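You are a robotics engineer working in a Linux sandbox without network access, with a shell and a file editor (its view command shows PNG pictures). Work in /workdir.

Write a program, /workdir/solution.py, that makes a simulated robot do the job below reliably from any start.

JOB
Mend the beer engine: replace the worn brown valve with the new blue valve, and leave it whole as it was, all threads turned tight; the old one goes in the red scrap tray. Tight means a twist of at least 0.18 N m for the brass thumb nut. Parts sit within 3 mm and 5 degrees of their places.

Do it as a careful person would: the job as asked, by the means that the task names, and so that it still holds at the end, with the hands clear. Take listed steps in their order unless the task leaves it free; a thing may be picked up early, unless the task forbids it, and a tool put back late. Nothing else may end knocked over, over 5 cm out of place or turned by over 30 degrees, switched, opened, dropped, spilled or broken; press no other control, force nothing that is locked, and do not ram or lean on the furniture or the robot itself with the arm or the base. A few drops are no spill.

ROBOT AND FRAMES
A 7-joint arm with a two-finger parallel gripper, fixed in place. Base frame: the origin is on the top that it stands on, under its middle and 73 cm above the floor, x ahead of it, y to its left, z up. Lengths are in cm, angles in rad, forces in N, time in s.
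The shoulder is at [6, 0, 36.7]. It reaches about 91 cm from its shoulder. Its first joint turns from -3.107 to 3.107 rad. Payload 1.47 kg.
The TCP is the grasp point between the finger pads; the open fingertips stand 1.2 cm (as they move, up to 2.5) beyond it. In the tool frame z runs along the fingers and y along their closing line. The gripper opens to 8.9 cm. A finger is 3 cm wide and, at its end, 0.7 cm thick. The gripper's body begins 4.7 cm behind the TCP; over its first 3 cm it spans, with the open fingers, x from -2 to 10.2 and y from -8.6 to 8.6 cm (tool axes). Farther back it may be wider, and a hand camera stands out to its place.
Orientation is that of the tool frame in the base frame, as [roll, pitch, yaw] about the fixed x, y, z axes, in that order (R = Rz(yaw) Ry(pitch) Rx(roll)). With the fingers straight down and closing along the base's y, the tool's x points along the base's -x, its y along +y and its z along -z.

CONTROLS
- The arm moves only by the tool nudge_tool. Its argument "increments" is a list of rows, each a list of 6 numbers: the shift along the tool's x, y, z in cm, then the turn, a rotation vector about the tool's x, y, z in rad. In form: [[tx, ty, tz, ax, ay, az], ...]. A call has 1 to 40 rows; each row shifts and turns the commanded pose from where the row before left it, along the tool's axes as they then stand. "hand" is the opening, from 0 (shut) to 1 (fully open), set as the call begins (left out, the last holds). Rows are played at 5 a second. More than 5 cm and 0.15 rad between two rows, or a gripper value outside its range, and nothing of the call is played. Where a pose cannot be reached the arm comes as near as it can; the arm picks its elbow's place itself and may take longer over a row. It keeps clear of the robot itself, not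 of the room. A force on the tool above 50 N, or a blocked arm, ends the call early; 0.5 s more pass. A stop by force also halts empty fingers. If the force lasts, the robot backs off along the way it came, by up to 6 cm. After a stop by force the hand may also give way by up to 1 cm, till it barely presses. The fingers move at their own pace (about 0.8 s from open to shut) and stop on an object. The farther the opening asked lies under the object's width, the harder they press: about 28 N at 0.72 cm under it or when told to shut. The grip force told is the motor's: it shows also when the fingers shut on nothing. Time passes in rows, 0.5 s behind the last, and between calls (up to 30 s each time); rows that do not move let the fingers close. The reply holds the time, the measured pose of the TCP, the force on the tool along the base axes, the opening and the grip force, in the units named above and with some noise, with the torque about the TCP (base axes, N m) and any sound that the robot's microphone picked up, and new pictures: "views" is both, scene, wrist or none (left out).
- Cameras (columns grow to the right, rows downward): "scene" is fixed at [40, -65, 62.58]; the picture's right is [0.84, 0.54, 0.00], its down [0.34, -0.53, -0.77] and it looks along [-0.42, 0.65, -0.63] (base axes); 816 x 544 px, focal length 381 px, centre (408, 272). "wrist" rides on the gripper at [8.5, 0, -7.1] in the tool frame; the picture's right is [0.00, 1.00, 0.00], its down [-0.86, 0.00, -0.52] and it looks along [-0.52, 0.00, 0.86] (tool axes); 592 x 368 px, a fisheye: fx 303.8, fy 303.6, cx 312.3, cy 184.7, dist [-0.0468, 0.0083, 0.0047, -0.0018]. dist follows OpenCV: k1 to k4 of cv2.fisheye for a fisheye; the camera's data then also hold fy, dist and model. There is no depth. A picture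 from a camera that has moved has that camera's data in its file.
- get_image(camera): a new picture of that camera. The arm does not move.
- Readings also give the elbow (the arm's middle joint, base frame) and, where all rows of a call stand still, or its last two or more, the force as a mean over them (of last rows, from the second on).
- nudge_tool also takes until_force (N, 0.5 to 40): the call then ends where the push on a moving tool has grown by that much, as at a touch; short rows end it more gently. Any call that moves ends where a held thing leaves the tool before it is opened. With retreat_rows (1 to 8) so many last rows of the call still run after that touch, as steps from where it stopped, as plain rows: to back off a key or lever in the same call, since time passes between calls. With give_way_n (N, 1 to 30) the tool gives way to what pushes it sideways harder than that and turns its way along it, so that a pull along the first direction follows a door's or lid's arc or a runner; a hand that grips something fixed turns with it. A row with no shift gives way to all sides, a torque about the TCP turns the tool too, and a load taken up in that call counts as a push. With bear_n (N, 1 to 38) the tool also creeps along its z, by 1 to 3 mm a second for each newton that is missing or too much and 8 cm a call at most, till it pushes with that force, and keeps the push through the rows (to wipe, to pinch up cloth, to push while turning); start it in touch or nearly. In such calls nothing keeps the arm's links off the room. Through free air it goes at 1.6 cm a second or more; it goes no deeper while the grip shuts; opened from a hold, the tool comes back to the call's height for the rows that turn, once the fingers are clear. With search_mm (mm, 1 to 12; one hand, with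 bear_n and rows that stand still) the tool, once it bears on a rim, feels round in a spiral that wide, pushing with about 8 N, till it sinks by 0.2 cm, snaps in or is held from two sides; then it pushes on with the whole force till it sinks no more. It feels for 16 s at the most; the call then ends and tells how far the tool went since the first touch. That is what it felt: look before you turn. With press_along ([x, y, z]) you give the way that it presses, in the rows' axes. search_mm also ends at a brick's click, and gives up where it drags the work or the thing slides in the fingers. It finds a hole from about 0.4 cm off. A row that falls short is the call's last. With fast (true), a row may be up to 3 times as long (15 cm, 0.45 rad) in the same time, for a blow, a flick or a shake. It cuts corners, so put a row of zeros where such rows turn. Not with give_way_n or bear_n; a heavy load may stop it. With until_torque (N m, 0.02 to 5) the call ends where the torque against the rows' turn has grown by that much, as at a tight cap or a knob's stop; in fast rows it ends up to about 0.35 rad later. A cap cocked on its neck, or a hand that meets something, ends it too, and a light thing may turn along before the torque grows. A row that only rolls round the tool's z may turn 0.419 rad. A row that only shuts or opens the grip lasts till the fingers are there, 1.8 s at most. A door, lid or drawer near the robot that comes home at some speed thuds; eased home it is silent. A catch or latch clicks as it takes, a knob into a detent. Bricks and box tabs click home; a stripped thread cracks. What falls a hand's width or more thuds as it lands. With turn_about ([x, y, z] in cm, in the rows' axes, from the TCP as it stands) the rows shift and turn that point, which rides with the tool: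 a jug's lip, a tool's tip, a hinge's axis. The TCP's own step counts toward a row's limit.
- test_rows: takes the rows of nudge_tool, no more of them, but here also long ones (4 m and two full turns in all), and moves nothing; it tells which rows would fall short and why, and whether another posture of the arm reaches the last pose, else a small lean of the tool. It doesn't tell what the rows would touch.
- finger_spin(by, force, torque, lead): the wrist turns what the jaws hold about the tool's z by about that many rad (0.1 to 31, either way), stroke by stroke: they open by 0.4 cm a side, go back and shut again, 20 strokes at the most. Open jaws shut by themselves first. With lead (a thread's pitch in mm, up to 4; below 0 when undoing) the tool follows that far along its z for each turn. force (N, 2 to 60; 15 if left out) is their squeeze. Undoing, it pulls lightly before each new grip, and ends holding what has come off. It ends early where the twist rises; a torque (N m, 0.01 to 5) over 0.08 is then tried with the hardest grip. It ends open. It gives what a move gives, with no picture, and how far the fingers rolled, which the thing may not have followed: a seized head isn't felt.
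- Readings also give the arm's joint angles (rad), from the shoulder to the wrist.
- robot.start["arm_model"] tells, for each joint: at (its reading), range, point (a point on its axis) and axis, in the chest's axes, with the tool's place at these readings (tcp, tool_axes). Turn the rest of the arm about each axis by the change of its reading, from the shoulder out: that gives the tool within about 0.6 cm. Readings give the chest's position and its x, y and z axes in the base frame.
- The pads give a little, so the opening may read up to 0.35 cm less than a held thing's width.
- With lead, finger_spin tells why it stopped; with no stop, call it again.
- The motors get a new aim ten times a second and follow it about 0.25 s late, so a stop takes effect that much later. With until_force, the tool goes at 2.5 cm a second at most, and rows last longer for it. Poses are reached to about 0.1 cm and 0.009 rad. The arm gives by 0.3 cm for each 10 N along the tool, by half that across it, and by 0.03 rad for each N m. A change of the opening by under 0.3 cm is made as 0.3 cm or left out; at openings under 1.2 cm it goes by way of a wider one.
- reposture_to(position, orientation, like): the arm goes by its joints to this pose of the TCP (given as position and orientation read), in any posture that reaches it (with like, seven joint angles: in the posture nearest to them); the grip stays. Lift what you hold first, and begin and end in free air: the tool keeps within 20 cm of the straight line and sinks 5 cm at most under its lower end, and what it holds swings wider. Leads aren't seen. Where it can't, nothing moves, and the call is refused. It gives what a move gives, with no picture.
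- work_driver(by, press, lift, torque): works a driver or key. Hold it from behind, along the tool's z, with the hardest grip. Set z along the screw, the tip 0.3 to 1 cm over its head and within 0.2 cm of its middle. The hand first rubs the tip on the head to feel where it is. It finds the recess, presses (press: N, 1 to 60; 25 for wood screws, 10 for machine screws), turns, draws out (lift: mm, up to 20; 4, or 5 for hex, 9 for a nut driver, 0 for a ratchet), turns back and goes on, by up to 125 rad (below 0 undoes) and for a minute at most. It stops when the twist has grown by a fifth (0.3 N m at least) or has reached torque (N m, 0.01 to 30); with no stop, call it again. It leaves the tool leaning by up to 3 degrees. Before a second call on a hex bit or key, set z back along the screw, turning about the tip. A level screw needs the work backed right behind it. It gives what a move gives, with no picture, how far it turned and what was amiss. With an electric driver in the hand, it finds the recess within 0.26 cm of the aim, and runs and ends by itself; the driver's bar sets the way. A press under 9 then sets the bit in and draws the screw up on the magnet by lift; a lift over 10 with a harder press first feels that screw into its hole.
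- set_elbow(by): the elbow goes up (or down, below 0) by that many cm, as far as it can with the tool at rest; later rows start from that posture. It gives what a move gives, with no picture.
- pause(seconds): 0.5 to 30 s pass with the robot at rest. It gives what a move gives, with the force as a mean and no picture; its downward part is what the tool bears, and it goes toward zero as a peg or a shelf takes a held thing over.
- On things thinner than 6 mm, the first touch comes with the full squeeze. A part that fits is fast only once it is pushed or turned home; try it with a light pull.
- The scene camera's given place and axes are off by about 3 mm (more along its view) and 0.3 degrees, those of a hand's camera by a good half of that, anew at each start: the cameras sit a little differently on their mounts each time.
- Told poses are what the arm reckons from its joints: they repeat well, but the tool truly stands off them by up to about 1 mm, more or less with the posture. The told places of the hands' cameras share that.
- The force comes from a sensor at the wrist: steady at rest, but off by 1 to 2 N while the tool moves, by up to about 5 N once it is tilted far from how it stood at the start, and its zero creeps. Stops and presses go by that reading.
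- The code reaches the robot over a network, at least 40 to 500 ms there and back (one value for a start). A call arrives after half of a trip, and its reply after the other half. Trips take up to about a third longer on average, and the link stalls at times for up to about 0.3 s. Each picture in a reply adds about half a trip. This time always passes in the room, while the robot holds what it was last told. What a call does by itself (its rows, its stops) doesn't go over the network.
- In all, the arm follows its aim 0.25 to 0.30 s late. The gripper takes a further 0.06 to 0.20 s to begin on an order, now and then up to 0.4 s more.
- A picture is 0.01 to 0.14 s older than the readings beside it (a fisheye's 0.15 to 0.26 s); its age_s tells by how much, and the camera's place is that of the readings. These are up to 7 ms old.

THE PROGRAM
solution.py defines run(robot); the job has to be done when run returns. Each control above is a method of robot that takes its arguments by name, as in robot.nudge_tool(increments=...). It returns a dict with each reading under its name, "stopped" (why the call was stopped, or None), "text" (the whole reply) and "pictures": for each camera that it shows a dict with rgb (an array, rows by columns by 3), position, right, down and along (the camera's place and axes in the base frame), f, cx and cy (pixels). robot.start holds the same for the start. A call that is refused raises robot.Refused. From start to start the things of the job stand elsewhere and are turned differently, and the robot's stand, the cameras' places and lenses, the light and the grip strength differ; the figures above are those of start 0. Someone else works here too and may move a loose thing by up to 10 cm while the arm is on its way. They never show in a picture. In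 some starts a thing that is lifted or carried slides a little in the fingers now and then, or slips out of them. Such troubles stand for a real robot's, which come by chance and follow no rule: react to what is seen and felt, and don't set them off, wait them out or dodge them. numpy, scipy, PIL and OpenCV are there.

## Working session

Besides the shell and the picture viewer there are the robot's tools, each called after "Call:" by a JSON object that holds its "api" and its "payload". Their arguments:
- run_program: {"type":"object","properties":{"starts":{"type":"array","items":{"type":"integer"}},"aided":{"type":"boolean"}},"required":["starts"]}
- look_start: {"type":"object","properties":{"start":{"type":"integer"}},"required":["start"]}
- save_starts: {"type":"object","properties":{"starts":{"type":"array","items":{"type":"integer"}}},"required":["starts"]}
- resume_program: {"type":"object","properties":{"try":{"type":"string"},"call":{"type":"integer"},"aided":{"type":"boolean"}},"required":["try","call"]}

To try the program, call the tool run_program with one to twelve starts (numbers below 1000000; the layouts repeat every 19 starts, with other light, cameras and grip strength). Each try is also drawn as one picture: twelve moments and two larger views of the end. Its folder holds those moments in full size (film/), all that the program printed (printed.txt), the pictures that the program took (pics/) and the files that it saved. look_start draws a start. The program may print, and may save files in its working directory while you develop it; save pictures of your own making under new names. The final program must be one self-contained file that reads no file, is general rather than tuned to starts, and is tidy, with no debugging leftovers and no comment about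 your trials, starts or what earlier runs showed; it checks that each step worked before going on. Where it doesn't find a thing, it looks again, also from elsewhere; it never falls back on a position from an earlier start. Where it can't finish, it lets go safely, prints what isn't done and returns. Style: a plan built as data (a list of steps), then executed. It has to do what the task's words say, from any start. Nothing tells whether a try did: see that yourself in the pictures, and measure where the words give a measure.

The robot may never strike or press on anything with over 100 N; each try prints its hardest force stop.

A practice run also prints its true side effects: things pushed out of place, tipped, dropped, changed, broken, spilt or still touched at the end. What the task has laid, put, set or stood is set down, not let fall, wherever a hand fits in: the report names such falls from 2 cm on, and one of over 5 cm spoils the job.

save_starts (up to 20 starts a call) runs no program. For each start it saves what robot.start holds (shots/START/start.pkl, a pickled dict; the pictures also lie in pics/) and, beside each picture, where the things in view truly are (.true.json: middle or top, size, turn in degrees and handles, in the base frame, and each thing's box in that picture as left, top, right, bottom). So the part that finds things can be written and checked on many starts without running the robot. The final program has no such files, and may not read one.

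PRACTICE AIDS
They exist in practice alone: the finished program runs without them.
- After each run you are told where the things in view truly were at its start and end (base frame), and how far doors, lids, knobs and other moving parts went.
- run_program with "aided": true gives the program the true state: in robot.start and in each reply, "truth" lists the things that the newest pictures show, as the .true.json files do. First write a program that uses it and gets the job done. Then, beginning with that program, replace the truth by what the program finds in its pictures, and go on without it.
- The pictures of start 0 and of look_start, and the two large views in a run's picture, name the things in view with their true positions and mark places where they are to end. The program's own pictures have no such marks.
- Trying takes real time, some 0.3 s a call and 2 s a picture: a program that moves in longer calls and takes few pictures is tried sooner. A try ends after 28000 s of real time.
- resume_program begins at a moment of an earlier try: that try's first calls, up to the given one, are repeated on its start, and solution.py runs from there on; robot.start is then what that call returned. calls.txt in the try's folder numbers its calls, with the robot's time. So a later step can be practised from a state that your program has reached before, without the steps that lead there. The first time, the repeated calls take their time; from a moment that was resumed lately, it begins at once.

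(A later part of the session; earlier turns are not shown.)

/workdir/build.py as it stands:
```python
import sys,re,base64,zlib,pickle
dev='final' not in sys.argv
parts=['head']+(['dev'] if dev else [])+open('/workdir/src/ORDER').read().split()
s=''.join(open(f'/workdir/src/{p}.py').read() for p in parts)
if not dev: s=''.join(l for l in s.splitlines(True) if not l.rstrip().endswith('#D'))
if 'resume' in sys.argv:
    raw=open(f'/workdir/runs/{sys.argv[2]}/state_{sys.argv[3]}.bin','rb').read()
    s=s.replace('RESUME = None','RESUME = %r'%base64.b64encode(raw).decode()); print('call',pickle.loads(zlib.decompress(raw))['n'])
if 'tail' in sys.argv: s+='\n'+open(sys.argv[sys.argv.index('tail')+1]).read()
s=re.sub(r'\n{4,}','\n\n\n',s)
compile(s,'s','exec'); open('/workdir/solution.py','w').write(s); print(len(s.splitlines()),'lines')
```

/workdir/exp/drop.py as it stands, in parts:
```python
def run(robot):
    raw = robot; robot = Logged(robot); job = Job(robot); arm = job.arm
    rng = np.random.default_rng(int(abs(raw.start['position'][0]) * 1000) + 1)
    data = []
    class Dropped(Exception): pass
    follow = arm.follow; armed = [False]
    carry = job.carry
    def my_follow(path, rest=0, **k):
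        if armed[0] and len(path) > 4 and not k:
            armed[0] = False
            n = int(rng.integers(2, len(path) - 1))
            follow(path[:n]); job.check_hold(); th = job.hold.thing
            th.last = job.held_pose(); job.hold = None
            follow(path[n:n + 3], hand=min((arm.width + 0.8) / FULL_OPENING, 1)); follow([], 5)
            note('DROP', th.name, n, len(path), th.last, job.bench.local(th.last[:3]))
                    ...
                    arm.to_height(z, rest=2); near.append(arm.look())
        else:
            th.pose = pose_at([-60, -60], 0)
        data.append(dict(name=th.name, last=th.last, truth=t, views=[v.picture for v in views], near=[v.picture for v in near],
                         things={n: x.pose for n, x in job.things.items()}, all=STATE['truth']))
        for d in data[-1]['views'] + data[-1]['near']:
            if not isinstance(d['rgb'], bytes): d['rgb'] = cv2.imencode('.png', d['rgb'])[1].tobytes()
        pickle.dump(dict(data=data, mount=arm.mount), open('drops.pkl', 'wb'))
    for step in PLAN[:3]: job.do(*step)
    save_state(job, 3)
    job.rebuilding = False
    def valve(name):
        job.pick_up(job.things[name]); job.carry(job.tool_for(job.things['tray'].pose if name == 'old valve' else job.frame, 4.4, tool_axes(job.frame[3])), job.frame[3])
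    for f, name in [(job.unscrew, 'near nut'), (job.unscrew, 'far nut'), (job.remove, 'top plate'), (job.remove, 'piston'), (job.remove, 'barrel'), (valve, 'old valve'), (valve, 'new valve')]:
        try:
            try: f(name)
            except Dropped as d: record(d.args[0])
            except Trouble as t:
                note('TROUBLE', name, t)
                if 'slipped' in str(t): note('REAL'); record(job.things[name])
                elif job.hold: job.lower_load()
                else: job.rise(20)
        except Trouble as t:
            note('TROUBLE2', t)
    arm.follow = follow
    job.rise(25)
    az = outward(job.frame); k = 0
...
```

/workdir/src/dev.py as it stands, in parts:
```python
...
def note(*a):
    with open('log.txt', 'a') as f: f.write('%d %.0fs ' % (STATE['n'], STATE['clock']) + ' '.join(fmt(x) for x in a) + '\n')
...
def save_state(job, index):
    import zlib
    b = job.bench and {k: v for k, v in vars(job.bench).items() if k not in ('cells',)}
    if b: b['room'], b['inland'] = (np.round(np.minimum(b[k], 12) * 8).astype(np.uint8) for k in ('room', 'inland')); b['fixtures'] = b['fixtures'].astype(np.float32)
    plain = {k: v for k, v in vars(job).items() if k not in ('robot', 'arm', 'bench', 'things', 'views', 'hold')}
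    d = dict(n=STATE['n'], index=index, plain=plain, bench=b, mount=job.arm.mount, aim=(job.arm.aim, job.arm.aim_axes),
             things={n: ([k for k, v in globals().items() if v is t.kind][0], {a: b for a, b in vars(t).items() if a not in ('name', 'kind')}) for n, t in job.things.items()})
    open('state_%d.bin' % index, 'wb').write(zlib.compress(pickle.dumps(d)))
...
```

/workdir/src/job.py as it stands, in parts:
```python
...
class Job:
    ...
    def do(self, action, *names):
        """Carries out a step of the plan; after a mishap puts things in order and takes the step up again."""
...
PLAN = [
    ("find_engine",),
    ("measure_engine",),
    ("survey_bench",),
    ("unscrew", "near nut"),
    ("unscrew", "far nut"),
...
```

Call:
{"api": "run_program", "payload": {"starts": [20,21,22,23,24,25,26,27,28,29,30,31], "aided": true}}

```text
start 20: the program crashed; ended at 43 s after 26 calls; force stops 0; side effects: none; picture: runs/028_start20/film.png
truly, at the start (base frame, cm): blue valve middle [36.8, 30.3, 1.2], turned 14.0 degrees; clear barrel middle [20.7, 28.8, 6.2], turned 45.0 degrees; piston middle [20.7, 28.8, 8.7], turned 45.0 degrees; top plate middle [20.7, 28.8, 11.4], turned 45.0 degrees; brass thumb nut middle [17.5, 25.5, 12.1], turned 45.0 degrees; brass thumb nut middle [24.0, 32.0, 12.1], turned 45.0 degrees; scrap tray top [37.4, 43.6, 0.4], turned -25.0 degrees; leaflet middle [8.1, 47.6, 13.3], turned 51.0 degrees; red scrap tray middle [37.4, 43.6, 1.4], turned -25.0 degrees
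truly, at the end (base frame, cm): blue valve middle [36.8, 30.3, 1.2], turned 14.0 degrees; clear barrel middle [20.7, 28.8, 6.2], turned 45.0 degrees; piston middle [20.7, 28.8, 8.7], turned 45.0 degrees; top plate middle [20.7, 28.8, 11.4], turned 45.0 degrees; brass thumb nut middle [17.5, 25.5, 12.1], turned 45.0 degrees; brass thumb nut middle [24.0, 32.0, 12.1], turned 45.0 degrees; scrap tray top [37.4, 43.6, 0.4], turned -25.0 degrees; red scrap tray middle [37.4, 43.6, 1.4], turned -25.0 degrees; leaflet middle [8.1, 47.6, 13.3], turned 51.0 degrees
Traceback (most recent call last):
  File "solution.py", line 1660, in run
    save_state(job, 3)
    ~~~~~~~~~~^^^^^^^^
  File "solution.py", line 117, in save_state
    open('state_%d.bin' % index, 'wb').write(zlib.compress(pickle.dumps(d)))
                                                           ~~~~~~~~~~~~^^^
AttributeError: Can't get local object 'run.<locals>.my_carry'

start 21: the program crashed; ended at 48 s after 25 calls; force stops 0; side effects: none; picture: runs/028_start21/film.png
truly, at the start (base frame, cm): blue valve middle [38.4, -16.0, 1.2], turned -164.0 degrees; clear barrel middle [28.8, -20.7, 6.2], turned -45.0 degrees; piston middle [28.8, -20.7, 8.7], turned -45.0 degrees; top plate middle [28.8, -20.7, 11.4], turned -45.0 degrees; brass thumb nut middle [25.5, -17.5, 12.1], turned -45.0 degrees; brass thumb nut middle [32.0, -24.0, 12.1], turned -45.0 degrees; scrap tray top [51.1, -38.0, 0.4], turned -45.0 degrees; red scrap tray middle [51.1, -38.0, 1.4], turned -45.0 degrees
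truly, at the end (base frame, cm): blue valve middle [38.4, -16.0, 1.2], turned -164.0 degrees; clear barrel middle [28.8, -20.7, 6.2], turned -45.0 degrees; piston middle [28.8, -20.7, 8.7], turned -45.0 degrees; top plate middle [28.8, -20.7, 11.4], turned -45.0 degrees; brass thumb nut middle [25.5, -17.5, 12.1], turned -45.0 degrees; brass thumb nut middle [32.0, -24.0, 12.1], turned -45.0 degrees; scrap tray top [51.1, -38.0, 0.4], turned -45.0 degrees; red scrap tray middle [51.1, -38.0, 1.4], turned -45.0 degrees
Traceback (most recent call last):
  File "solution.py", line 1660, in run
    save_state(job, 3)
    ~~~~~~~~~~^^^^^^^^
  File "solution.py", line 117, in save_state
    open('state_%d.bin' % index, 'wb').write(zlib.compress(pickle.dumps(d)))
                                                           ~~~~~~~~~~~~^^^
AttributeError: Can't get local object 'run.<locals>.my_carry'

start 22: the program crashed; ended at 43 s after 25 calls; force stops 0; side effects: none; picture: runs/028_start22/film.png
truly, at the start (base frame, cm): blue valve middle [28.9, -22.7, 1.2], turned 151.0 degrees; clear barrel middle [24.3, -35.0, 6.2], turned 90.0 degrees; piston middle [24.3, -35.0, 8.7], turned 90.0 degrees; top plate middle [24.3, -35.0, 11.4], turned 90.0 degrees; brass thumb nut middle [24.3, -39.6, 12.1], turned 90.0 degrees; brass thumb nut middle [24.3, -30.4, 12.1], turned 90.0 degrees; scrap tray top [22.9, -12.0, 0.4], turned 146.0 degrees; leaflet middle [2.4, -39.9, 13.3], turned 94.0 degrees
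truly, at the end (base frame, cm): blue valve middle [28.9, -22.7, 1.2], turned 151.0 degrees; clear barrel middle [24.3, -35.0, 6.2], turned 90.0 degrees; piston middle [24.3, -35.0, 8.7], turned 90.0 degrees; top plate middle [24.3, -35.0, 11.4], turned 90.0 degrees; brass thumb nut middle [24.3, -39.6, 12.1], turned 90.0 degrees; brass thumb nut middle [24.3, -30.4, 12.1], turned 90.0 degrees; scrap tray top [22.9, -12.0, 0.4], turned 146.0 degrees; leaflet middle [2.4, -39.9, 13.3], turned 94.0 degrees; orange gas valve middle [22.8, -88.9, 5.4], turned to 0.0 degrees (shut 0.0, open 90.0)
truly, parts that move: orange gas valve turns from 0 (shut) to 90 (open) degrees: 0 at the start, 0 to 0 on the way, 0 at the end
Traceback (most recent call last):
  File "solution.py", line 1660, in run
    save_state(job, 3)
    ~~~~~~~~~~^^^^^^^^
  File "solution.py", line 117, in save_state
    open('state_%d.bin' % index, 'wb').write(zlib.compress(pickle.dumps(d)))
                                                           ~~~~~~~~~~~~^^^
AttributeError: Can't get local object 'run.<locals>.my_carry'

start 23: the program crashed; ended at 45 s after 26 calls; force stops 0; side effects: none; picture: runs/028_start23/film.png
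truly, at the start (base frame, cm): blue valve middle [51.0, 2.4, 1.2], turned -24.0 degrees; clear barrel middle [35.0, 5.7, 6.2], turned 0.0 degrees; piston middle [35.0, 5.7, 8.7], turned 0.0 degrees; top plate middle [35.0, 5.7, 11.4], turned 0.0 degrees; brass thumb nut middle [30.4, 5.7, 12.1], turned 0.0 degrees; brass thumb nut middle [39.6, 5.7, 12.1], turned 0.0 degrees; scrap tray top [63.0, 9.2, 0.4], turned 0.0 degrees
truly, at the end (base frame, cm): blue valve middle [51.0, 2.4, 1.2], turned -24.0 degrees; clear barrel middle [35.0, 5.7, 6.2], turned 0.0 degrees; piston middle [35.0, 5.7, 8.7], turned 0.0 degrees; top plate middle [35.0, 5.7, 11.4], turned 0.0 degrees; brass thumb nut middle [30.4, 5.7, 12.1], turned 0.0 degrees; brass thumb nut middle [39.6, 5.7, 12.1], turned 0.0 degrees; scrap tray top [63.0, 9.2, 0.4], turned 0.0 degrees; red scrap tray middle [63.0, 9.2, 1.4], turned 0.0 degrees; leaflet middle [41.8, 30.6, 13.3], turned -1.0 degrees
Traceback (most recent call last):
  File "solution.py", line 1660, in run
    save_state(job, 3)
    ~~~~~~~~~~^^^^^^^^
  File "solution.py", line 117, in save_state
    open('state_%d.bin' % index, 'wb').write(zlib.compress(pickle.dumps(d)))
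                                                           ~~~~~~~~~~~~^^^
AttributeError: Can't get local object 'run.<locals>.my_carry'

start 24: the program crashed; ended at 50 s after 26 calls; force stops 0; side effects: none; picture: runs/028_start24/film.png
truly, at the start (base frame, cm): blue valve middle [50.7, -2.3, 1.2], turned -97.0 degrees; clear barrel middle [30.0, 5.7, 6.2], turned 0.0 degrees; piston middle [30.0, 5.7, 8.7], turned 0.0 degrees; top plate middle [30.0, 5.7, 11.4], turned 0.0 degrees; brass thumb nut middle [25.4, 5.7, 12.1], turned 0.0 degrees; brass thumb nut middle [34.6, 5.7, 12.1], turned 0.0 degrees; scrap tray top [55.3, 9.7, 0.4], turned -17.0 degrees; leaflet middle [35.2, 27.9, 13.3], turned 1.0 degrees; red scrap tray middle [55.3, 9.7, 1.4], turned -17.0 degrees
truly, at the end (base frame, cm): blue valve middle [50.7, -2.3, 1.2], turned -97.0 degrees; clear barrel middle [30.0, 5.7, 6.2], turned 0.0 degrees; piston middle [30.0, 5.7, 8.7], turned 0.0 degrees; top plate middle [30.0, 5.7, 11.4], turned 0.0 degrees; brass thumb nut middle [25.4, 5.7, 12.1], turned 0.0 degrees; brass thumb nut middle [34.6, 5.7, 12.1], turned 0.0 degrees; scrap tray top [55.3, 9.7, 0.4], turned -17.0 degrees; red scrap tray middle [55.3, 9.7, 1.4], turned -17.0 degrees; leaflet middle [35.2, 27.9, 13.3], turned 1.0 degrees
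Traceback (most recent call last):
  File "solution.py", line 1660, in run
    save_state(job, 3)
    ~~~~~~~~~~^^^^^^^^
  File "solution.py", line 117, in save_state
    open('state_%d.bin' % index, 'wb').write(zlib.compress(pickle.dumps(d)))
                                                           ~~~~~~~~~~~~^^^
AttributeError: Can't get local object 'run.<locals>.my_carry'

start 25: the program crashed; ended at 52 s after 26 calls; force stops 0; side effects: none; picture: runs/028_start25/film.png
truly, at the start (base frame, cm): blue valve middle [42.4, -30.8, 1.2], turned 2.0 degrees; clear barrel middle [28.8, -20.7, 6.2], turned -45.0 degrees; piston middle [28.8, -20.7, 8.7], turned -45.0 degrees; top plate middle [28.8, -20.7, 11.4], turned -45.0 degrees; brass thumb nut middle [25.5, -17.5, 12.1], turned -45.0 degrees; brass thumb nut middle [32.0, -24.0, 12.1], turned -45.0 degrees; scrap tray top [51.1, -38.0, 0.4], turned -45.0 degrees; leaflet middle [39.4, -1.6, 13.3], turned -54.0 degrees
truly, at the end (base frame, cm): blue valve middle [42.4, -30.8, 1.2], turned 2.0 degrees; clear barrel middle [28.8, -20.7, 6.2], turned -45.0 degrees; piston middle [28.8, -20.7, 8.7], turned -45.0 degrees; top plate middle [28.8, -20.7, 11.4], turned -45.0 degrees; brass thumb nut middle [25.5, -17.5, 12.1], turned -45.0 degrees; brass thumb nut middle [32.0, -24.0, 12.1], turned -45.0 degrees; scrap tray top [51.1, -38.0, 0.4], turned -45.0 degrees; red scrap tray middle [51.1, -38.0, 1.4], turned -45.0 degrees; leaflet middle [39.4, -1.6, 13.3], turned -54.0 degrees
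Traceback (most recent call last):
  File "solution.py", line 1660, in run
    save_state(job, 3)
    ~~~~~~~~~~^^^^^^^^
  File "solution.py", line 117, in save_state
    open('state_%d.bin' % index, 'wb').write(zlib.compress(pickle.dumps(d)))
                                                           ~~~~~~~~~~~~^^^
AttributeError: Can't get local object 'run.<locals>.my_carry'

start 26: the program crashed; ended at 44 s after 25 calls; force stops 0; side effects: none; picture: runs/028_start26/film.png
truly, at the start (base frame, cm): blue valve middle [48.0, -1.6, 1.2], turned 95.0 degrees; clear barrel middle [35.0, 5.7, 6.2], turned 0.0 degrees; piston middle [35.0, 5.7, 8.7], turned 0.0 degrees; top plate middle [35.0, 5.7, 11.4], turned 0.0 degrees; brass thumb nut middle [30.4, 5.7, 12.1], turned 0.0 degrees; brass thumb nut middle [39.6, 5.7, 12.1], turned 0.0 degrees; scrap tray top [57.2, 0.4, 0.4], turned 96.0 degrees; leaflet middle [43.1, 23.7, 13.3], turned -2.0 degrees
truly, at the end (base frame, cm): blue valve middle [48.0, -1.6, 1.2], turned 95.0 degrees; clear barrel middle [35.0, 5.7, 6.2], turned 0.0 degrees; piston middle [35.0, 5.7, 8.7], turned 0.0 degrees; top plate middle [35.0, 5.7, 11.4], turned 0.0 degrees; brass thumb nut middle [30.4, 5.7, 12.1], turned 0.0 degrees; brass thumb nut middle [39.6, 5.7, 12.1], turned 0.0 degrees; scrap tray top [57.2, 0.4, 0.4], turned 96.0 degrees; red scrap tray middle [57.2, 0.4, 1.4], turned 96.0 degrees; leaflet middle [43.1, 23.7, 13.3], turned -2.0 degrees
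Traceback (most recent call last):
  File "solution.py", line 1660, in run
    save_state(job, 3)
    ~~~~~~~~~~^^^^^^^^
  File "solution.py", line 117, in save_state
    open('state_%d.bin' % index, 'wb').write(zlib.compress(pickle.dumps(d)))
                                                           ~~~~~~~~~~~~^^^
AttributeError: Can't get local object 'run.<locals>.my_carry'

start 27: the program crashed; ended at 43 s after 27 calls; force stops 0; side effects: none; picture: runs/028_start27/film.png
truly, at the start (base frame, cm): blue valve middle [36.2, 34.6, 1.2], turned -67.0 degrees; clear barrel middle [24.2, 25.2, 6.2], turned 45.0 degrees; piston middle [24.2, 25.2, 8.7], turned 45.0 degrees; top plate middle [24.2, 25.2, 11.4], turned 45.0 degrees; brass thumb nut middle [21.0, 22.0, 12.1], turned 45.0 degrees; brass thumb nut middle [27.5, 28.5, 12.1], turned 45.0 degrees; scrap tray top [41.6, 47.5, 0.4], turned 45.0 degrees; leaflet middle [8.6, 41.6, 13.3], turned 45.0 degrees; red scrap tray middle [41.6, 47.5, 1.4], turned 45.0 degrees
truly, at the end (base frame, cm): blue valve middle [36.2, 34.6, 1.2], turned -67.0 degrees; clear barrel middle [24.2, 25.2, 6.2], turned 45.0 degrees; piston middle [24.2, 25.2, 8.7], turned 45.0 degrees; top plate middle [24.2, 25.2, 11.4], turned 45.0 degrees; brass thumb nut middle [21.0, 22.0, 12.1], turned 45.0 degrees; brass thumb nut middle [27.5, 28.5, 12.1], turned 45.0 degrees; scrap tray top [41.6, 47.5, 0.4], turned 45.0 degrees; red scrap tray middle [41.6, 47.5, 1.4], turned 45.0 degrees; leaflet middle [8.6, 41.6, 13.3], turned 45.0 degrees
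Traceback (most recent call last):
  File "solution.py", line 1660, in run
    save_state(job, 3)
    ~~~~~~~~~~^^^^^^^^
  File "solution.py", line 117, in save_state
    open('state_%d.bin' % index, 'wb').write(zlib.compress(pickle.dumps(d)))
                                                           ~~~~~~~~~~~~^^^
AttributeError: Can't get local object 'run.<locals>.my_carry'

start 28: the program crashed; ended at 44 s after 25 calls; force stops 0; side effects: none; picture: runs/028_start28/film.png
truly, at the start (base frame, cm): blue valve middle [27.0, 42.4, 1.2], turned -175.0 degrees; clear barrel middle [20.7, 28.8, 6.2], turned 45.0 degrees; piston middle [20.7, 28.8, 8.7], turned 45.0 degrees; top plate middle [20.7, 28.8, 11.4], turned 45.0 degrees; brass thumb nut middle [17.5, 25.5, 12.1], turned 45.0 degrees; brass thumb nut middle [24.0, 32.0, 12.1], turned 45.0 degrees; scrap tray top [36.1, 49.2, 0.4], turned -156.0 degrees; red scrap tray middle [36.1, 49.2, 1.4], turned -156.0 degrees
truly, at the end (base frame, cm): blue valve middle [27.0, 42.4, 1.2], turned -175.0 degrees; clear barrel middle [20.7, 28.8, 6.2], turned 45.0 degrees; piston middle [20.7, 28.8, 8.7], turned 45.0 degrees; top plate middle [20.7, 28.8, 11.4], turned 45.0 degrees; brass thumb nut middle [17.5, 25.5, 12.1], turned 45.0 degrees; brass thumb nut middle [24.0, 32.0, 12.1], turned 45.0 degrees; scrap tray top [36.1, 49.2, 0.4], turned -156.0 degrees; red scrap tray middle [36.1, 49.2, 1.4], turned -156.0 degrees; leaflet middle [8.4, 50.6, 13.3], turned 42.0 degrees
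Traceback (most recent call last):
  File "solution.py", line 1660, in run
    save_state(job, 3)
    ~~~~~~~~~~^^^^^^^^
  File "solution.py", line 117, in save_state
    open('state_%d.bin' % index, 'wb').write(zlib.compress(pickle.dumps(d)))
                                                           ~~~~~~~~~~~~^^^
AttributeError: Can't get local object 'run.<locals>.my_carry'

start 29: the program crashed; ended at 49 s after 26 calls; force stops 0; side effects: none; picture: runs/028_start29/film.png
truly, at the start (base frame, cm): blue valve middle [30.8, -9.6, 1.2], turned 142.0 degrees; clear barrel middle [41.9, -7.5, 6.2], turned 135.0 degrees; piston middle [41.9, -7.5, 8.7], turned 135.0 degrees; top plate middle [41.9, -7.5, 11.4], turned 135.0 degrees; brass thumb nut middle [45.2, -10.8, 12.1], turned 135.0 degrees; brass thumb nut middle [38.7, -4.3, 12.1], turned 135.0 degrees; scrap tray top [26.6, 5.8, 0.4], turned -28.0 degrees; red scrap tray middle [26.6, 5.8, 1.4], turned -28.0 degrees
truly, at the end (base frame, cm): blue valve middle [30.8, -9.6, 1.2], turned 142.0 degrees; clear barrel middle [41.9, -7.5, 6.2], turned 135.0 degrees; piston middle [41.9, -7.5, 8.7], turned 135.0 degrees; top plate middle [41.9, -7.5, 11.4], turned 135.0 degrees; brass thumb nut middle [45.2, -10.8, 12.1], turned 135.0 degrees; brass thumb nut middle [38.7, -4.3, 12.1], turned 135.0 degrees; scrap tray top [26.6, 5.8, 0.4], turned -28.0 degrees; leaflet middle [28.7, -26.9, 13.3], turned 134.0 degrees; orange gas valve middle [79.0, -46.7, 5.4], turned to 0.0 degrees (shut 0.0, open 90.0)
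truly, parts that move: orange gas valve turns from 0 (shut) to 90 (open) degrees: 0 at the start, 0 to 0 on the way, 0 at the end
Traceback (most recent call last):
  File "solution.py", line 1660, in run
    save_state(job, 3)
    ~~~~~~~~~~^^^^^^^^
  File "solution.py", line 117, in save_state
    open('state_%d.bin' % index, 'wb').write(zlib.compress(pickle.dumps(d)))
                                                           ~~~~~~~~~~~~^^^
AttributeError: Can't get local object 'run.<locals>.my_carry'

start 30: the program crashed; ended at 55 s after 25 calls; force stops 0; side effects: none; picture: runs/028_start30/film.png
truly, at the start (base frame, cm): blue valve middle [26.9, 36.6, 1.2], turned 77.0 degrees; clear barrel middle [20.7, 21.7, 6.2], turned 45.0 degrees; piston middle [20.7, 21.7, 8.7], turned 45.0 degrees; top plate middle [20.7, 21.7, 11.4], turned 45.0 degrees; brass thumb nut middle [17.5, 18.5, 12.1], turned 45.0 degrees; brass thumb nut middle [24.0, 25.0, 12.1], turned 45.0 degrees; scrap tray top [38.0, 44.0, 0.4], turned 45.0 degrees
truly, at the end (base frame, cm): blue valve middle [26.9, 36.6, 1.2], turned 77.0 degrees; clear barrel middle [20.7, 21.7, 6.2], turned 45.0 degrees; piston middle [20.7, 21.7, 8.7], turned 45.0 degrees; top plate middle [20.7, 21.7, 11.4], turned 45.0 degrees; brass thumb nut middle [17.5, 18.5, 12.1], turned 45.0 degrees; brass thumb nut middle [24.0, 25.0, 12.1], turned 45.0 degrees; scrap tray top [38.0, 44.0, 0.4], turned 45.0 degrees; red scrap tray middle [38.0, 44.0, 1.4], turned 45.0 degrees; leaflet middle [8.5, 42.6, 13.3], turned 44.0 degrees
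Traceback (most recent call last):
  File "solution.py", line 1660, in run
    save_state(job, 3)
    ~~~~~~~~~~^^^^^^^^
  File "solution.py", line 117, in save_state
    open('state_%d.bin' % index, 'wb').write(zlib.compress(pickle.dumps(d)))
                                                           ~~~~~~~~~~~~^^^
AttributeError: Can't get local object 'run.<locals>.my_carry'

start 31: the program crashed; ended at 52 s after 26 calls; force stops 0; side effects: none; picture: runs/028_start31/film.png
truly, at the start (base frame, cm): blue valve middle [23.7, -21.0, 1.2], turned -73.0 degrees; clear barrel middle [24.3, -35.0, 6.2], turned 90.0 degrees; piston middle [24.3, -35.0, 8.7], turned 90.0 degrees; top plate middle [24.3, -35.0, 11.4], turned 90.0 degrees; brass thumb nut middle [24.3, -39.6, 12.1], turned 90.0 degrees; brass thumb nut middle [24.3, -30.4, 12.1], turned 90.0 degrees; scrap tray top [25.6, -9.2, 0.4], turned 106.0 degrees; red scrap tray middle [25.6, -9.2, 1.4], turned 106.0 degrees; leaflet middle [2.6, -35.6, 13.3], turned 87.0 degrees
truly, at the end (base frame, cm): blue valve middle [23.7, -21.0, 1.2], turned -73.0 degrees; clear barrel middle [24.3, -35.0, 6.2], turned 90.0 degrees; piston middle [24.3, -35.0, 8.7], turned 90.0 degrees; top plate middle [24.3, -35.0, 11.4], turned 90.0 degrees; brass thumb nut middle [24.3, -39.6, 12.1], turned 90.0 degrees; brass thumb nut middle [24.3, -30.4, 12.1], turned 90.0 degrees; scrap tray top [25.6, -9.2, 0.4], turned 106.0 degrees; leaflet middle [2.6, -35.6, 13.3], turned 87.0 degrees; orange gas valve middle [22.8, -88.9, 5.4], turned to 0.0 degrees (shut 0.0, open 90.0)
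truly, parts that move: orange gas valve turns from 0 (shut) to 90 (open) degrees: 0 at the start, 0 to 0 on the way, 0 at the end
Traceback (most recent call last):
  File "solution.py", line 1660, in run
    save_state(job, 3)
    ~~~~~~~~~~^^^^^^^^
  File "solution.py", line 117, in save_state
    open('state_%d.bin' % index, 'wb').write(zlib.compress(pickle.dumps(d)))
                                                           ~~~~~~~~~~~~^^^
AttributeError: Can't get local object 'run.<locals>.my_carry'
```

```bash
cd /workdir && python3 - <<'E'
s=open('exp/drop.py').read()
s=s.replace("    for step in PLAN[:3]: job.do(*step)\n    save_state(job, 3)\n","")
s=s.replace("    data = []\n","    data = []\n    for step in PLAN[:3]: job.do(*step)\n    save_state(job, 3)\n")
s=s.replace("        except Trouble as t:\n            note('TROUBLE2', t)","        except Exception as t:\n            import traceback; note('TROUBLE2', traceback.format_exc())")
s=s.replace("def run(robot):\n","def run(robot):\n    try: run2(robot)\n    except Exception:\n        import traceback; note('CRASH', traceback.format_exc())\ndef run2(robot):\n")
open('exp/drop.py','w').write(s)
E
python3 build.py tail exp/drop.py; rm -rf runs/028_*
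```

```text
1694 lines
```

Call:
{"api": "run_program", "payload": {"starts": [20,21,22,23,24,25,26,27,28,29,30,31], "aided": true}}

```text
start 20: the program ran to its end; ended at 544 s after 378 calls; force stops 0; side effects: none; picture: runs/029_start20/film.png
truly, at the start (base frame, cm): blue valve middle [36.8, 30.3, 1.2], turned 14.0 degrees; clear barrel middle [20.7, 28.8, 6.2], turned 45.0 degrees; piston middle [20.7, 28.8, 8.7], turned 45.0 degrees; top plate middle [20.7, 28.8, 11.4], turned 45.0 degrees; brass thumb nut middle [17.5, 25.5, 12.1], turned 45.0 degrees; brass thumb nut middle [24.0, 32.0, 12.1], turned 45.0 degrees; scrap tray top [37.4, 43.6, 0.4], turned -25.0 degrees; leaflet middle [8.1, 47.6, 13.3], turned 51.0 degrees; red scrap tray middle [37.4, 43.6, 1.4], turned -25.0 degrees
truly, at the end (base frame, cm): blue valve middle [40.2, 31.3, 1.2], turned -24.0 degrees; clear barrel middle [20.8, 28.9, 6.2], turned 46.0 degrees; piston middle [20.8, 28.8, 8.7], turned 44.0 degrees; top plate middle [33.7, 32.8, 3.3], turned 53.0 degrees; brass thumb nut middle [32.3, 26.6, 0.8], turned -82.0 degrees; scrap tray top [37.4, 43.7, 0.4], turned -25.0 degrees; leaflet middle [8.1, 47.6, 13.3], turned 51.0 degrees; red scrap tray middle [37.4, 43.7, 1.4], turned -25.0 degrees

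start 21: the program ran to its end; ended at 704 s after 428 calls; force stops 0; side effects: engine cover on the floor; engine valve worn was dropped, not set down; engine cover was dropped, not set down; engine nut was dropped, not set down; picture: runs/029_start21/film.png
truly, at the start (base frame, cm): blue valve middle [38.4, -16.0, 1.2], turned -164.0 degrees; clear barrel middle [28.8, -20.7, 6.2], turned -45.0 degrees; piston middle [28.8, -20.7, 8.7], turned -45.0 degrees; top plate middle [28.8, -20.7, 11.4], turned -45.0 degrees; brass thumb nut middle [25.5, -17.5, 12.1], turned -45.0 degrees; brass thumb nut middle [32.0, -24.0, 12.1], turned -45.0 degrees; scrap tray top [51.1, -38.0, 0.4], turned -45.0 degrees; red scrap tray middle [51.1, -38.0, 1.4], turned -45.0 degrees
truly, at the end (base frame, cm): blue valve middle [40.1, -13.7, 1.6], turned -175.0 degrees; clear barrel middle [37.0, -34.0, 4.0], turned -43.0 degrees; piston middle [40.8, -18.7, 5.8], turned -59.0 degrees; brass thumb nut middle [30.9, -10.1, 1.4], turned 14.0 degrees; brass thumb nut middle [27.2, -32.5, 0.8], turned 106.0 degrees; worn brown valve middle [37.6, -17.3, 1.2], turned -39.0 degrees; scrap tray top [51.1, -38.0, 0.4], turned -45.0 degrees; red scrap tray middle [51.1, -38.0, 1.4], turned -45.0 degrees; leaflet middle [41.5, 0.2, 13.3], turned -44.0 degrees

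start 22: the program ran to its end; ended at 748 s after 491 calls; force stops 0; side effects: engine piston on the floor; picture: runs/029_start22/film.png
truly, at the start (base frame, cm): blue valve middle [28.9, -22.7, 1.2], turned 151.0 degrees; clear barrel middle [24.3, -35.0, 6.2], turned 90.0 degrees; piston middle [24.3, -35.0, 8.7], turned 90.0 degrees; top plate middle [24.3, -35.0, 11.4], turned 90.0 degrees; brass thumb nut middle [24.3, -39.6, 12.1], turned 90.0 degrees; brass thumb nut middle [24.3, -30.4, 12.1], turned 90.0 degrees; scrap tray top [22.9, -12.0, 0.4], turned 146.0 degrees; leaflet middle [2.4, -39.9, 13.3], turned 94.0 degrees
truly, at the end (base frame, cm): blue valve middle [34.1, -28.2, 1.2], turned 160.0 degrees; clear barrel middle [34.5, -36.1, 2.7], turned 92.0 degrees; top plate middle [26.2, -49.9, 1.7], turned 87.0 degrees; brass thumb nut middle [33.6, -48.5, 0.8], turned 165.0 degrees; brass thumb nut middle [32.6, -20.1, 0.8], turned -124.0 degrees; worn brown valve middle [32.5, -36.0, 1.7], turned -31.0 degrees; scrap tray top [22.9, -12.0, 0.4], turned 146.0 degrees; leaflet middle [2.4, -39.9, 13.3], turned 94.0 degrees; red scrap tray middle [22.9, -12.0, 1.4], turned 146.0 degrees
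truly, parts that move: orange gas valve turns from 0 (shut) to 90 (open) degrees: 0 at the start, 0 to 0 on the way, 0 at the end

start 23: the program ran to its end; ended at 689 s after 456 calls; force stops 0; side effects: engine valve worn on the floor; engine piston on the floor; engine cover was dropped, not set down; engine piston was dropped, not set down; engine nut was dropped, not set down; picture: runs/029_start23/film.png
truly, at the start (base frame, cm): blue valve middle [51.0, 2.4, 1.2], turned -24.0 degrees; clear barrel middle [35.0, 5.7, 6.2], turned 0.0 degrees; piston middle [35.0, 5.7, 8.7], turned 0.0 degrees; top plate middle [35.0, 5.7, 11.4], turned 0.0 degrees; brass thumb nut middle [30.4, 5.7, 12.1], turned 0.0 degrees; brass thumb nut middle [39.6, 5.7, 12.1], turned 0.0 degrees; scrap tray top [63.0, 9.2, 0.4], turned 0.0 degrees
truly, at the end (base frame, cm): blue valve middle [29.7, 1.2, 1.8], turned 148.0 degrees; clear barrel middle [52.1, 11.7, 4.0], turned -13.0 degrees; top plate middle [24.5, -2.9, 2.1], turned -178.0 degrees; brass thumb nut middle [26.8, -5.4, 0.9], turned -169.0 degrees; brass thumb nut middle [47.3, -3.1, 0.8], turned 158.0 degrees; scrap tray top [63.0, 9.2, 0.4], turned 0.0 degrees; leaflet middle [41.8, 30.6, 13.3], turned -1.0 degrees; red scrap tray middle [63.0, 9.2, 1.4], turned 0.0 degrees

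start 24: the program ran to its end; ended at 709 s after 428 calls; force stops 0; side effects: none; picture: runs/029_start24/film.png
truly, at the start (base frame, cm): blue valve middle [50.7, -2.3, 1.2], turned -97.0 degrees; clear barrel middle [30.0, 5.7, 6.2], turned 0.0 degrees; piston middle [30.0, 5.7, 8.7], turned 0.0 degrees; top plate middle [30.0, 5.7, 11.4], turned 0.0 degrees; brass thumb nut middle [25.4, 5.7, 12.1], turned 0.0 degrees; brass thumb nut middle [34.6, 5.7, 12.1], turned 0.0 degrees; scrap tray top [55.3, 9.7, 0.4], turned -17.0 degrees; leaflet middle [35.2, 27.9, 13.3], turned 1.0 degrees; red scrap tray middle [55.3, 9.7, 1.4], turned -17.0 degrees
truly, at the end (base frame, cm): blue valve middle [50.3, -1.9, 1.2], turned -96.0 degrees; clear barrel middle [49.8, -1.6, 4.0], turned 7.0 degrees; piston middle [41.3, 15.9, 1.6], turned -151.0 degrees; top plate middle [33.8, -3.6, 1.2], turned 4.0 degrees; brass thumb nut middle [45.3, 8.5, 1.4], turned 18.0 degrees; brass thumb nut middle [44.0, -1.0, 0.8], turned 163.0 degrees; worn brown valve middle [25.9, 4.3, 3.4], turned 89.0 degrees; scrap tray top [55.3, 9.7, 0.4], turned -17.0 degrees; red scrap tray middle [55.3, 9.7, 1.4], turned -17.0 degrees; leaflet middle [35.3, 28.1, 13.3], turned 1.0 degrees

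start 25: the program ran to its end; ended at 778 s after 471 calls; force stops 0; side effects: engine piston on the floor; engine nut on the floor; engine valve worn was dropped, not set down; engine cover was dropped, not set down; engine nut was dropped, not set down; engine piston was dropped, not set down; picture: runs/029_start25/film.png
truly, at the start (base frame, cm): blue valve middle [42.4, -30.8, 1.2], turned 2.0 degrees; clear barrel middle [28.8, -20.7, 6.2], turned -45.0 degrees; piston middle [28.8, -20.7, 8.7], turned -45.0 degrees; top plate middle [28.8, -20.7, 11.4], turned -45.0 degrees; brass thumb nut middle [25.5, -17.5, 12.1], turned -45.0 degrees; brass thumb nut middle [32.0, -24.0, 12.1], turned -45.0 degrees; scrap tray top [51.1, -38.0, 0.4], turned -45.0 degrees; leaflet middle [39.4, -1.6, 13.3], turned -54.0 degrees
truly, at the end (base frame, cm): blue valve middle [28.5, -20.9, 3.6], turned 127.0 degrees; clear barrel middle [16.1, -3.5, 2.8], turned -26.0 degrees; top plate middle [24.2, -26.7, 1.6], turned -43.0 degrees; brass thumb nut middle [38.1, -45.0, 0.8], turned 73.0 degrees; scrap tray top [51.1, -38.0, 0.4], turned -45.0 degrees; leaflet middle [39.5, -1.5, 13.3], turned -54.0 degrees; red scrap tray middle [51.1, -38.0, 1.4], turned -45.0 degrees

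start 26: the program ran to its end; ended at 652 s after 438 calls; force stops 0; side effects: engine valve on the floor; engine piston on the floor; picture: runs/029_start26/film.png
truly, at the start (base frame, cm): blue valve middle [48.0, -1.6, 1.2], turned 95.0 degrees; clear barrel middle [35.0, 5.7, 6.2], turned 0.0 degrees; piston middle [35.0, 5.7, 8.7], turned 0.0 degrees; top plate middle [35.0, 5.7, 11.4], turned 0.0 degrees; brass thumb nut middle [30.4, 5.7, 12.1], turned 0.0 degrees; brass thumb nut middle [39.6, 5.7, 12.1], turned 0.0 degrees; scrap tray top [57.2, 0.4, 0.4], turned 96.0 degrees; leaflet middle [43.1, 23.7, 13.3], turned -2.0 degrees
truly, at the end (base frame, cm): blue valve middle [82.3, -97.3, -71.8], turned 9.0 degrees; clear barrel middle [31.1, -4.7, 2.8], turned -56.0 degrees; top plate middle [42.7, -2.9, 1.6], turned -23.0 degrees; brass thumb nut middle [47.8, 1.0, 1.4], turned -64.0 degrees; brass thumb nut middle [50.4, 6.9, 0.8], turned 45.0 degrees; worn brown valve middle [31.2, 4.0, 3.4], turned 77.0 degrees; scrap tray top [57.8, 0.5, 0.4], turned 97.0 degrees; leaflet middle [43.1, 23.7, 13.3], turned -2.0 degrees; red scrap tray middle [57.8, 0.5, 1.4], turned 97.0 degrees

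start 27: the program ran to its end; ended at 702 s after 478 calls; force stops 0; side effects: engine barrel on the floor; picture: runs/029_start27/film.png
truly, at the start (base frame, cm): blue valve middle [36.2, 34.6, 1.2], turned -67.0 degrees; clear barrel middle [24.2, 25.2, 6.2], turned 45.0 degrees; piston middle [24.2, 25.2, 8.7], turned 45.0 degrees; top plate middle [24.2, 25.2, 11.4], turned 45.0 degrees; brass thumb nut middle [21.0, 22.0, 12.1], turned 45.0 degrees; brass thumb nut middle [27.5, 28.5, 12.1], turned 45.0 degrees; scrap tray top [41.6, 47.5, 0.4], turned 45.0 degrees; leaflet middle [8.6, 41.6, 13.3], turned 45.0 degrees; red scrap tray middle [41.6, 47.5, 1.4], turned 45.0 degrees
truly, at the end (base frame, cm): blue valve middle [30.9, 18.9, 1.2], turned -17.0 degrees; piston middle [26.6, 39.2, 1.7], turned 139.0 degrees; top plate middle [44.8, 32.8, 1.2], turned 48.0 degrees; brass thumb nut middle [38.7, 24.5, 0.8], turned 131.0 degrees; brass thumb nut middle [38.7, 28.3, 0.8], turned -114.0 degrees; worn brown valve middle [38.0, 45.8, 1.6], turned 41.0 degrees; scrap tray top [41.5, 47.5, 0.4], turned 45.0 degrees; leaflet middle [8.5, 41.7, 13.3], turned 45.0 degrees; red scrap tray middle [41.5, 47.5, 1.4], turned 45.0 degrees

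start 28: the program ran to its end; ended at 632 s after 443 calls; force stops 0; side effects: engine valve worn was dropped, not set down; picture: runs/029_start28/film.png
truly, at the start (base frame, cm): blue valve middle [27.0, 42.4, 1.2], turned -175.0 degrees; clear barrel middle [20.7, 28.8, 6.2], turned 45.0 degrees; piston middle [20.7, 28.8, 8.7], turned 45.0 degrees; top plate middle [20.7, 28.8, 11.4], turned 45.0 degrees; brass thumb nut middle [17.5, 25.5, 12.1], turned 45.0 degrees; brass thumb nut middle [24.0, 32.0, 12.1], turned 45.0 degrees; scrap tray top [36.1, 49.2, 0.4], turned -156.0 degrees; red scrap tray middle [36.1, 49.2, 1.4], turned -156.0 degrees
truly, at the end (base frame, cm):

start 29: the program ran to its end; ended at 748 s after 480 calls; force stops 0; side effects: engine piston on the floor; picture: runs/029_start29/film.png
truly, at the start (base frame, cm): blue valve middle [30.8, -9.6, 1.2], turned 142.0 degrees; clear barrel middle [41.9, -7.5, 6.2], turned 135.0 degrees; piston middle [41.9, -7.5, 8.7], turned 135.0 degrees; top plate middle [41.9, -7.5, 11.4], turned 135.0 degrees; brass thumb nut middle [45.2, -10.8, 12.1], turned 135.0 degrees; brass thumb nut middle [38.7, -4.3, 12.1], turned 135.0 degrees; scrap tray top [26.6, 5.8, 0.4], turned -28.0 degrees; red scrap tray middle [26.6, 5.8, 1.4], turned -28.0 degrees
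truly, at the end (base frame, cm): blue valve middle [30.9, -10.7, 1.2], turned -2.0 degrees; clear barrel middle [35.9, -15.0, 3.4], turned 131.0 degrees; piston middle [92.0, 45.1, -71.3], turned 71.0 degrees; top plate middle [55.1, -4.7, 1.5], turned 93.0 degrees; brass thumb nut middle [49.1, -5.1, 0.8], turned -86.0 degrees; brass thumb nut middle [38.4, 6.3, 0.8], turned -30.0 degrees; worn brown valve middle [47.9, 2.6, 1.2], turned 172.0 degrees; scrap tray top [26.6, 5.8, 0.4], turned -28.0 degrees; leaflet middle [28.6, -26.9, 13.3], turned 134.0 degrees; red scrap tray middle [26.6, 5.8, 1.4], turned -28.0 degrees
truly, parts that move: orange gas valve turns from 0 (shut) to 90 (open) degrees: 0 at the start, 0 to 0 on the way, 0 at the end

start 30: the program ran to its end; ended at 843 s after 472 calls; force stops 0; side effects: engine piston on the floor; picture: runs/029_start30/film.png
truly, at the start (base frame, cm): blue valve middle [26.9, 36.6, 1.2], turned 77.0 degrees; clear barrel middle [20.7, 21.7, 6.2], turned 45.0 degrees; piston middle [20.7, 21.7, 8.7], turned 45.0 degrees; top plate middle [20.7, 21.7, 11.4], turned 45.0 degrees; brass thumb nut middle [17.5, 18.5, 12.1], turned 45.0 degrees; brass thumb nut middle [24.0, 25.0, 12.1], turned 45.0 degrees; scrap tray top [38.0, 44.0, 0.4], turned 45.0 degrees
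truly, at the end (base frame, cm): blue valve middle [18.6, 30.1, 1.2], turned -153.0 degrees; clear barrel middle [31.7, 19.5, 5.4], turned 62.0 degrees; top plate middle [30.2, 20.7, 1.7], turned 48.0 degrees; brass thumb nut middle [25.0, 13.6, 0.8], turned 152.0 degrees; brass thumb nut middle [35.4, 20.4, 0.8], turned 163.0 degrees; worn brown valve middle [35.3, 43.0, 1.6], turned -112.0 degrees; scrap tray top [38.0, 43.9, 0.4], turned 45.0 degrees; leaflet middle [8.5, 42.6, 13.3], turned 44.0 degrees; red scrap tray middle [38.0, 43.9, 1.4], turned 45.0 degrees

start 31: the program ran to its end; ended at 733 s after 463 calls; force stops 0; side effects: engine piston on the floor; picture: runs/029_start31/film.png
truly, at the start (base frame, cm): blue valve middle [23.7, -21.0, 1.2], turned -73.0 degrees; clear barrel middle [24.3, -35.0, 6.2], turned 90.0 degrees; piston middle [24.3, -35.0, 8.7], turned 90.0 degrees; top plate middle [24.3, -35.0, 11.4], turned 90.0 degrees; brass thumb nut middle [24.3, -39.6, 12.1], turned 90.0 degrees; brass thumb nut middle [24.3, -30.4, 12.1], turned 90.0 degrees; scrap tray top [25.6, -9.2, 0.4], turned 106.0 degrees; red scrap tray middle [25.6, -9.2, 1.4], turned 106.0 degrees; leaflet middle [2.6, -35.6, 13.3], turned 87.0 degrees
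truly, at the end (base frame, cm): blue valve middle [18.8, -20.8, 1.2], turned -110.0 degrees; clear barrel middle [26.5, -70.2, 2.8], turned -90.0 degrees; top plate middle [38.4, -44.4, 1.3], turned -2.0 degrees; brass thumb nut middle [33.3, -42.7, 0.8], turned -132.0 degrees; brass thumb nut middle [35.8, -41.5, 0.8], turned 118.0 degrees; worn brown valve middle [30.2, -19.3, 1.2], turned 89.0 degrees; scrap tray top [25.6, -9.2, 0.4], turned 106.0 degrees; leaflet middle [2.6, -35.6, 13.3], turned 87.0 degrees; red scrap tray middle [25.6, -9.2, 1.4], turned 106.0 degrees
truly, parts that move: orange gas valve turns from 0 (shut) to 90 (open) degrees: 0 at the start, 0 to 0 on the way, 0 at the end
```

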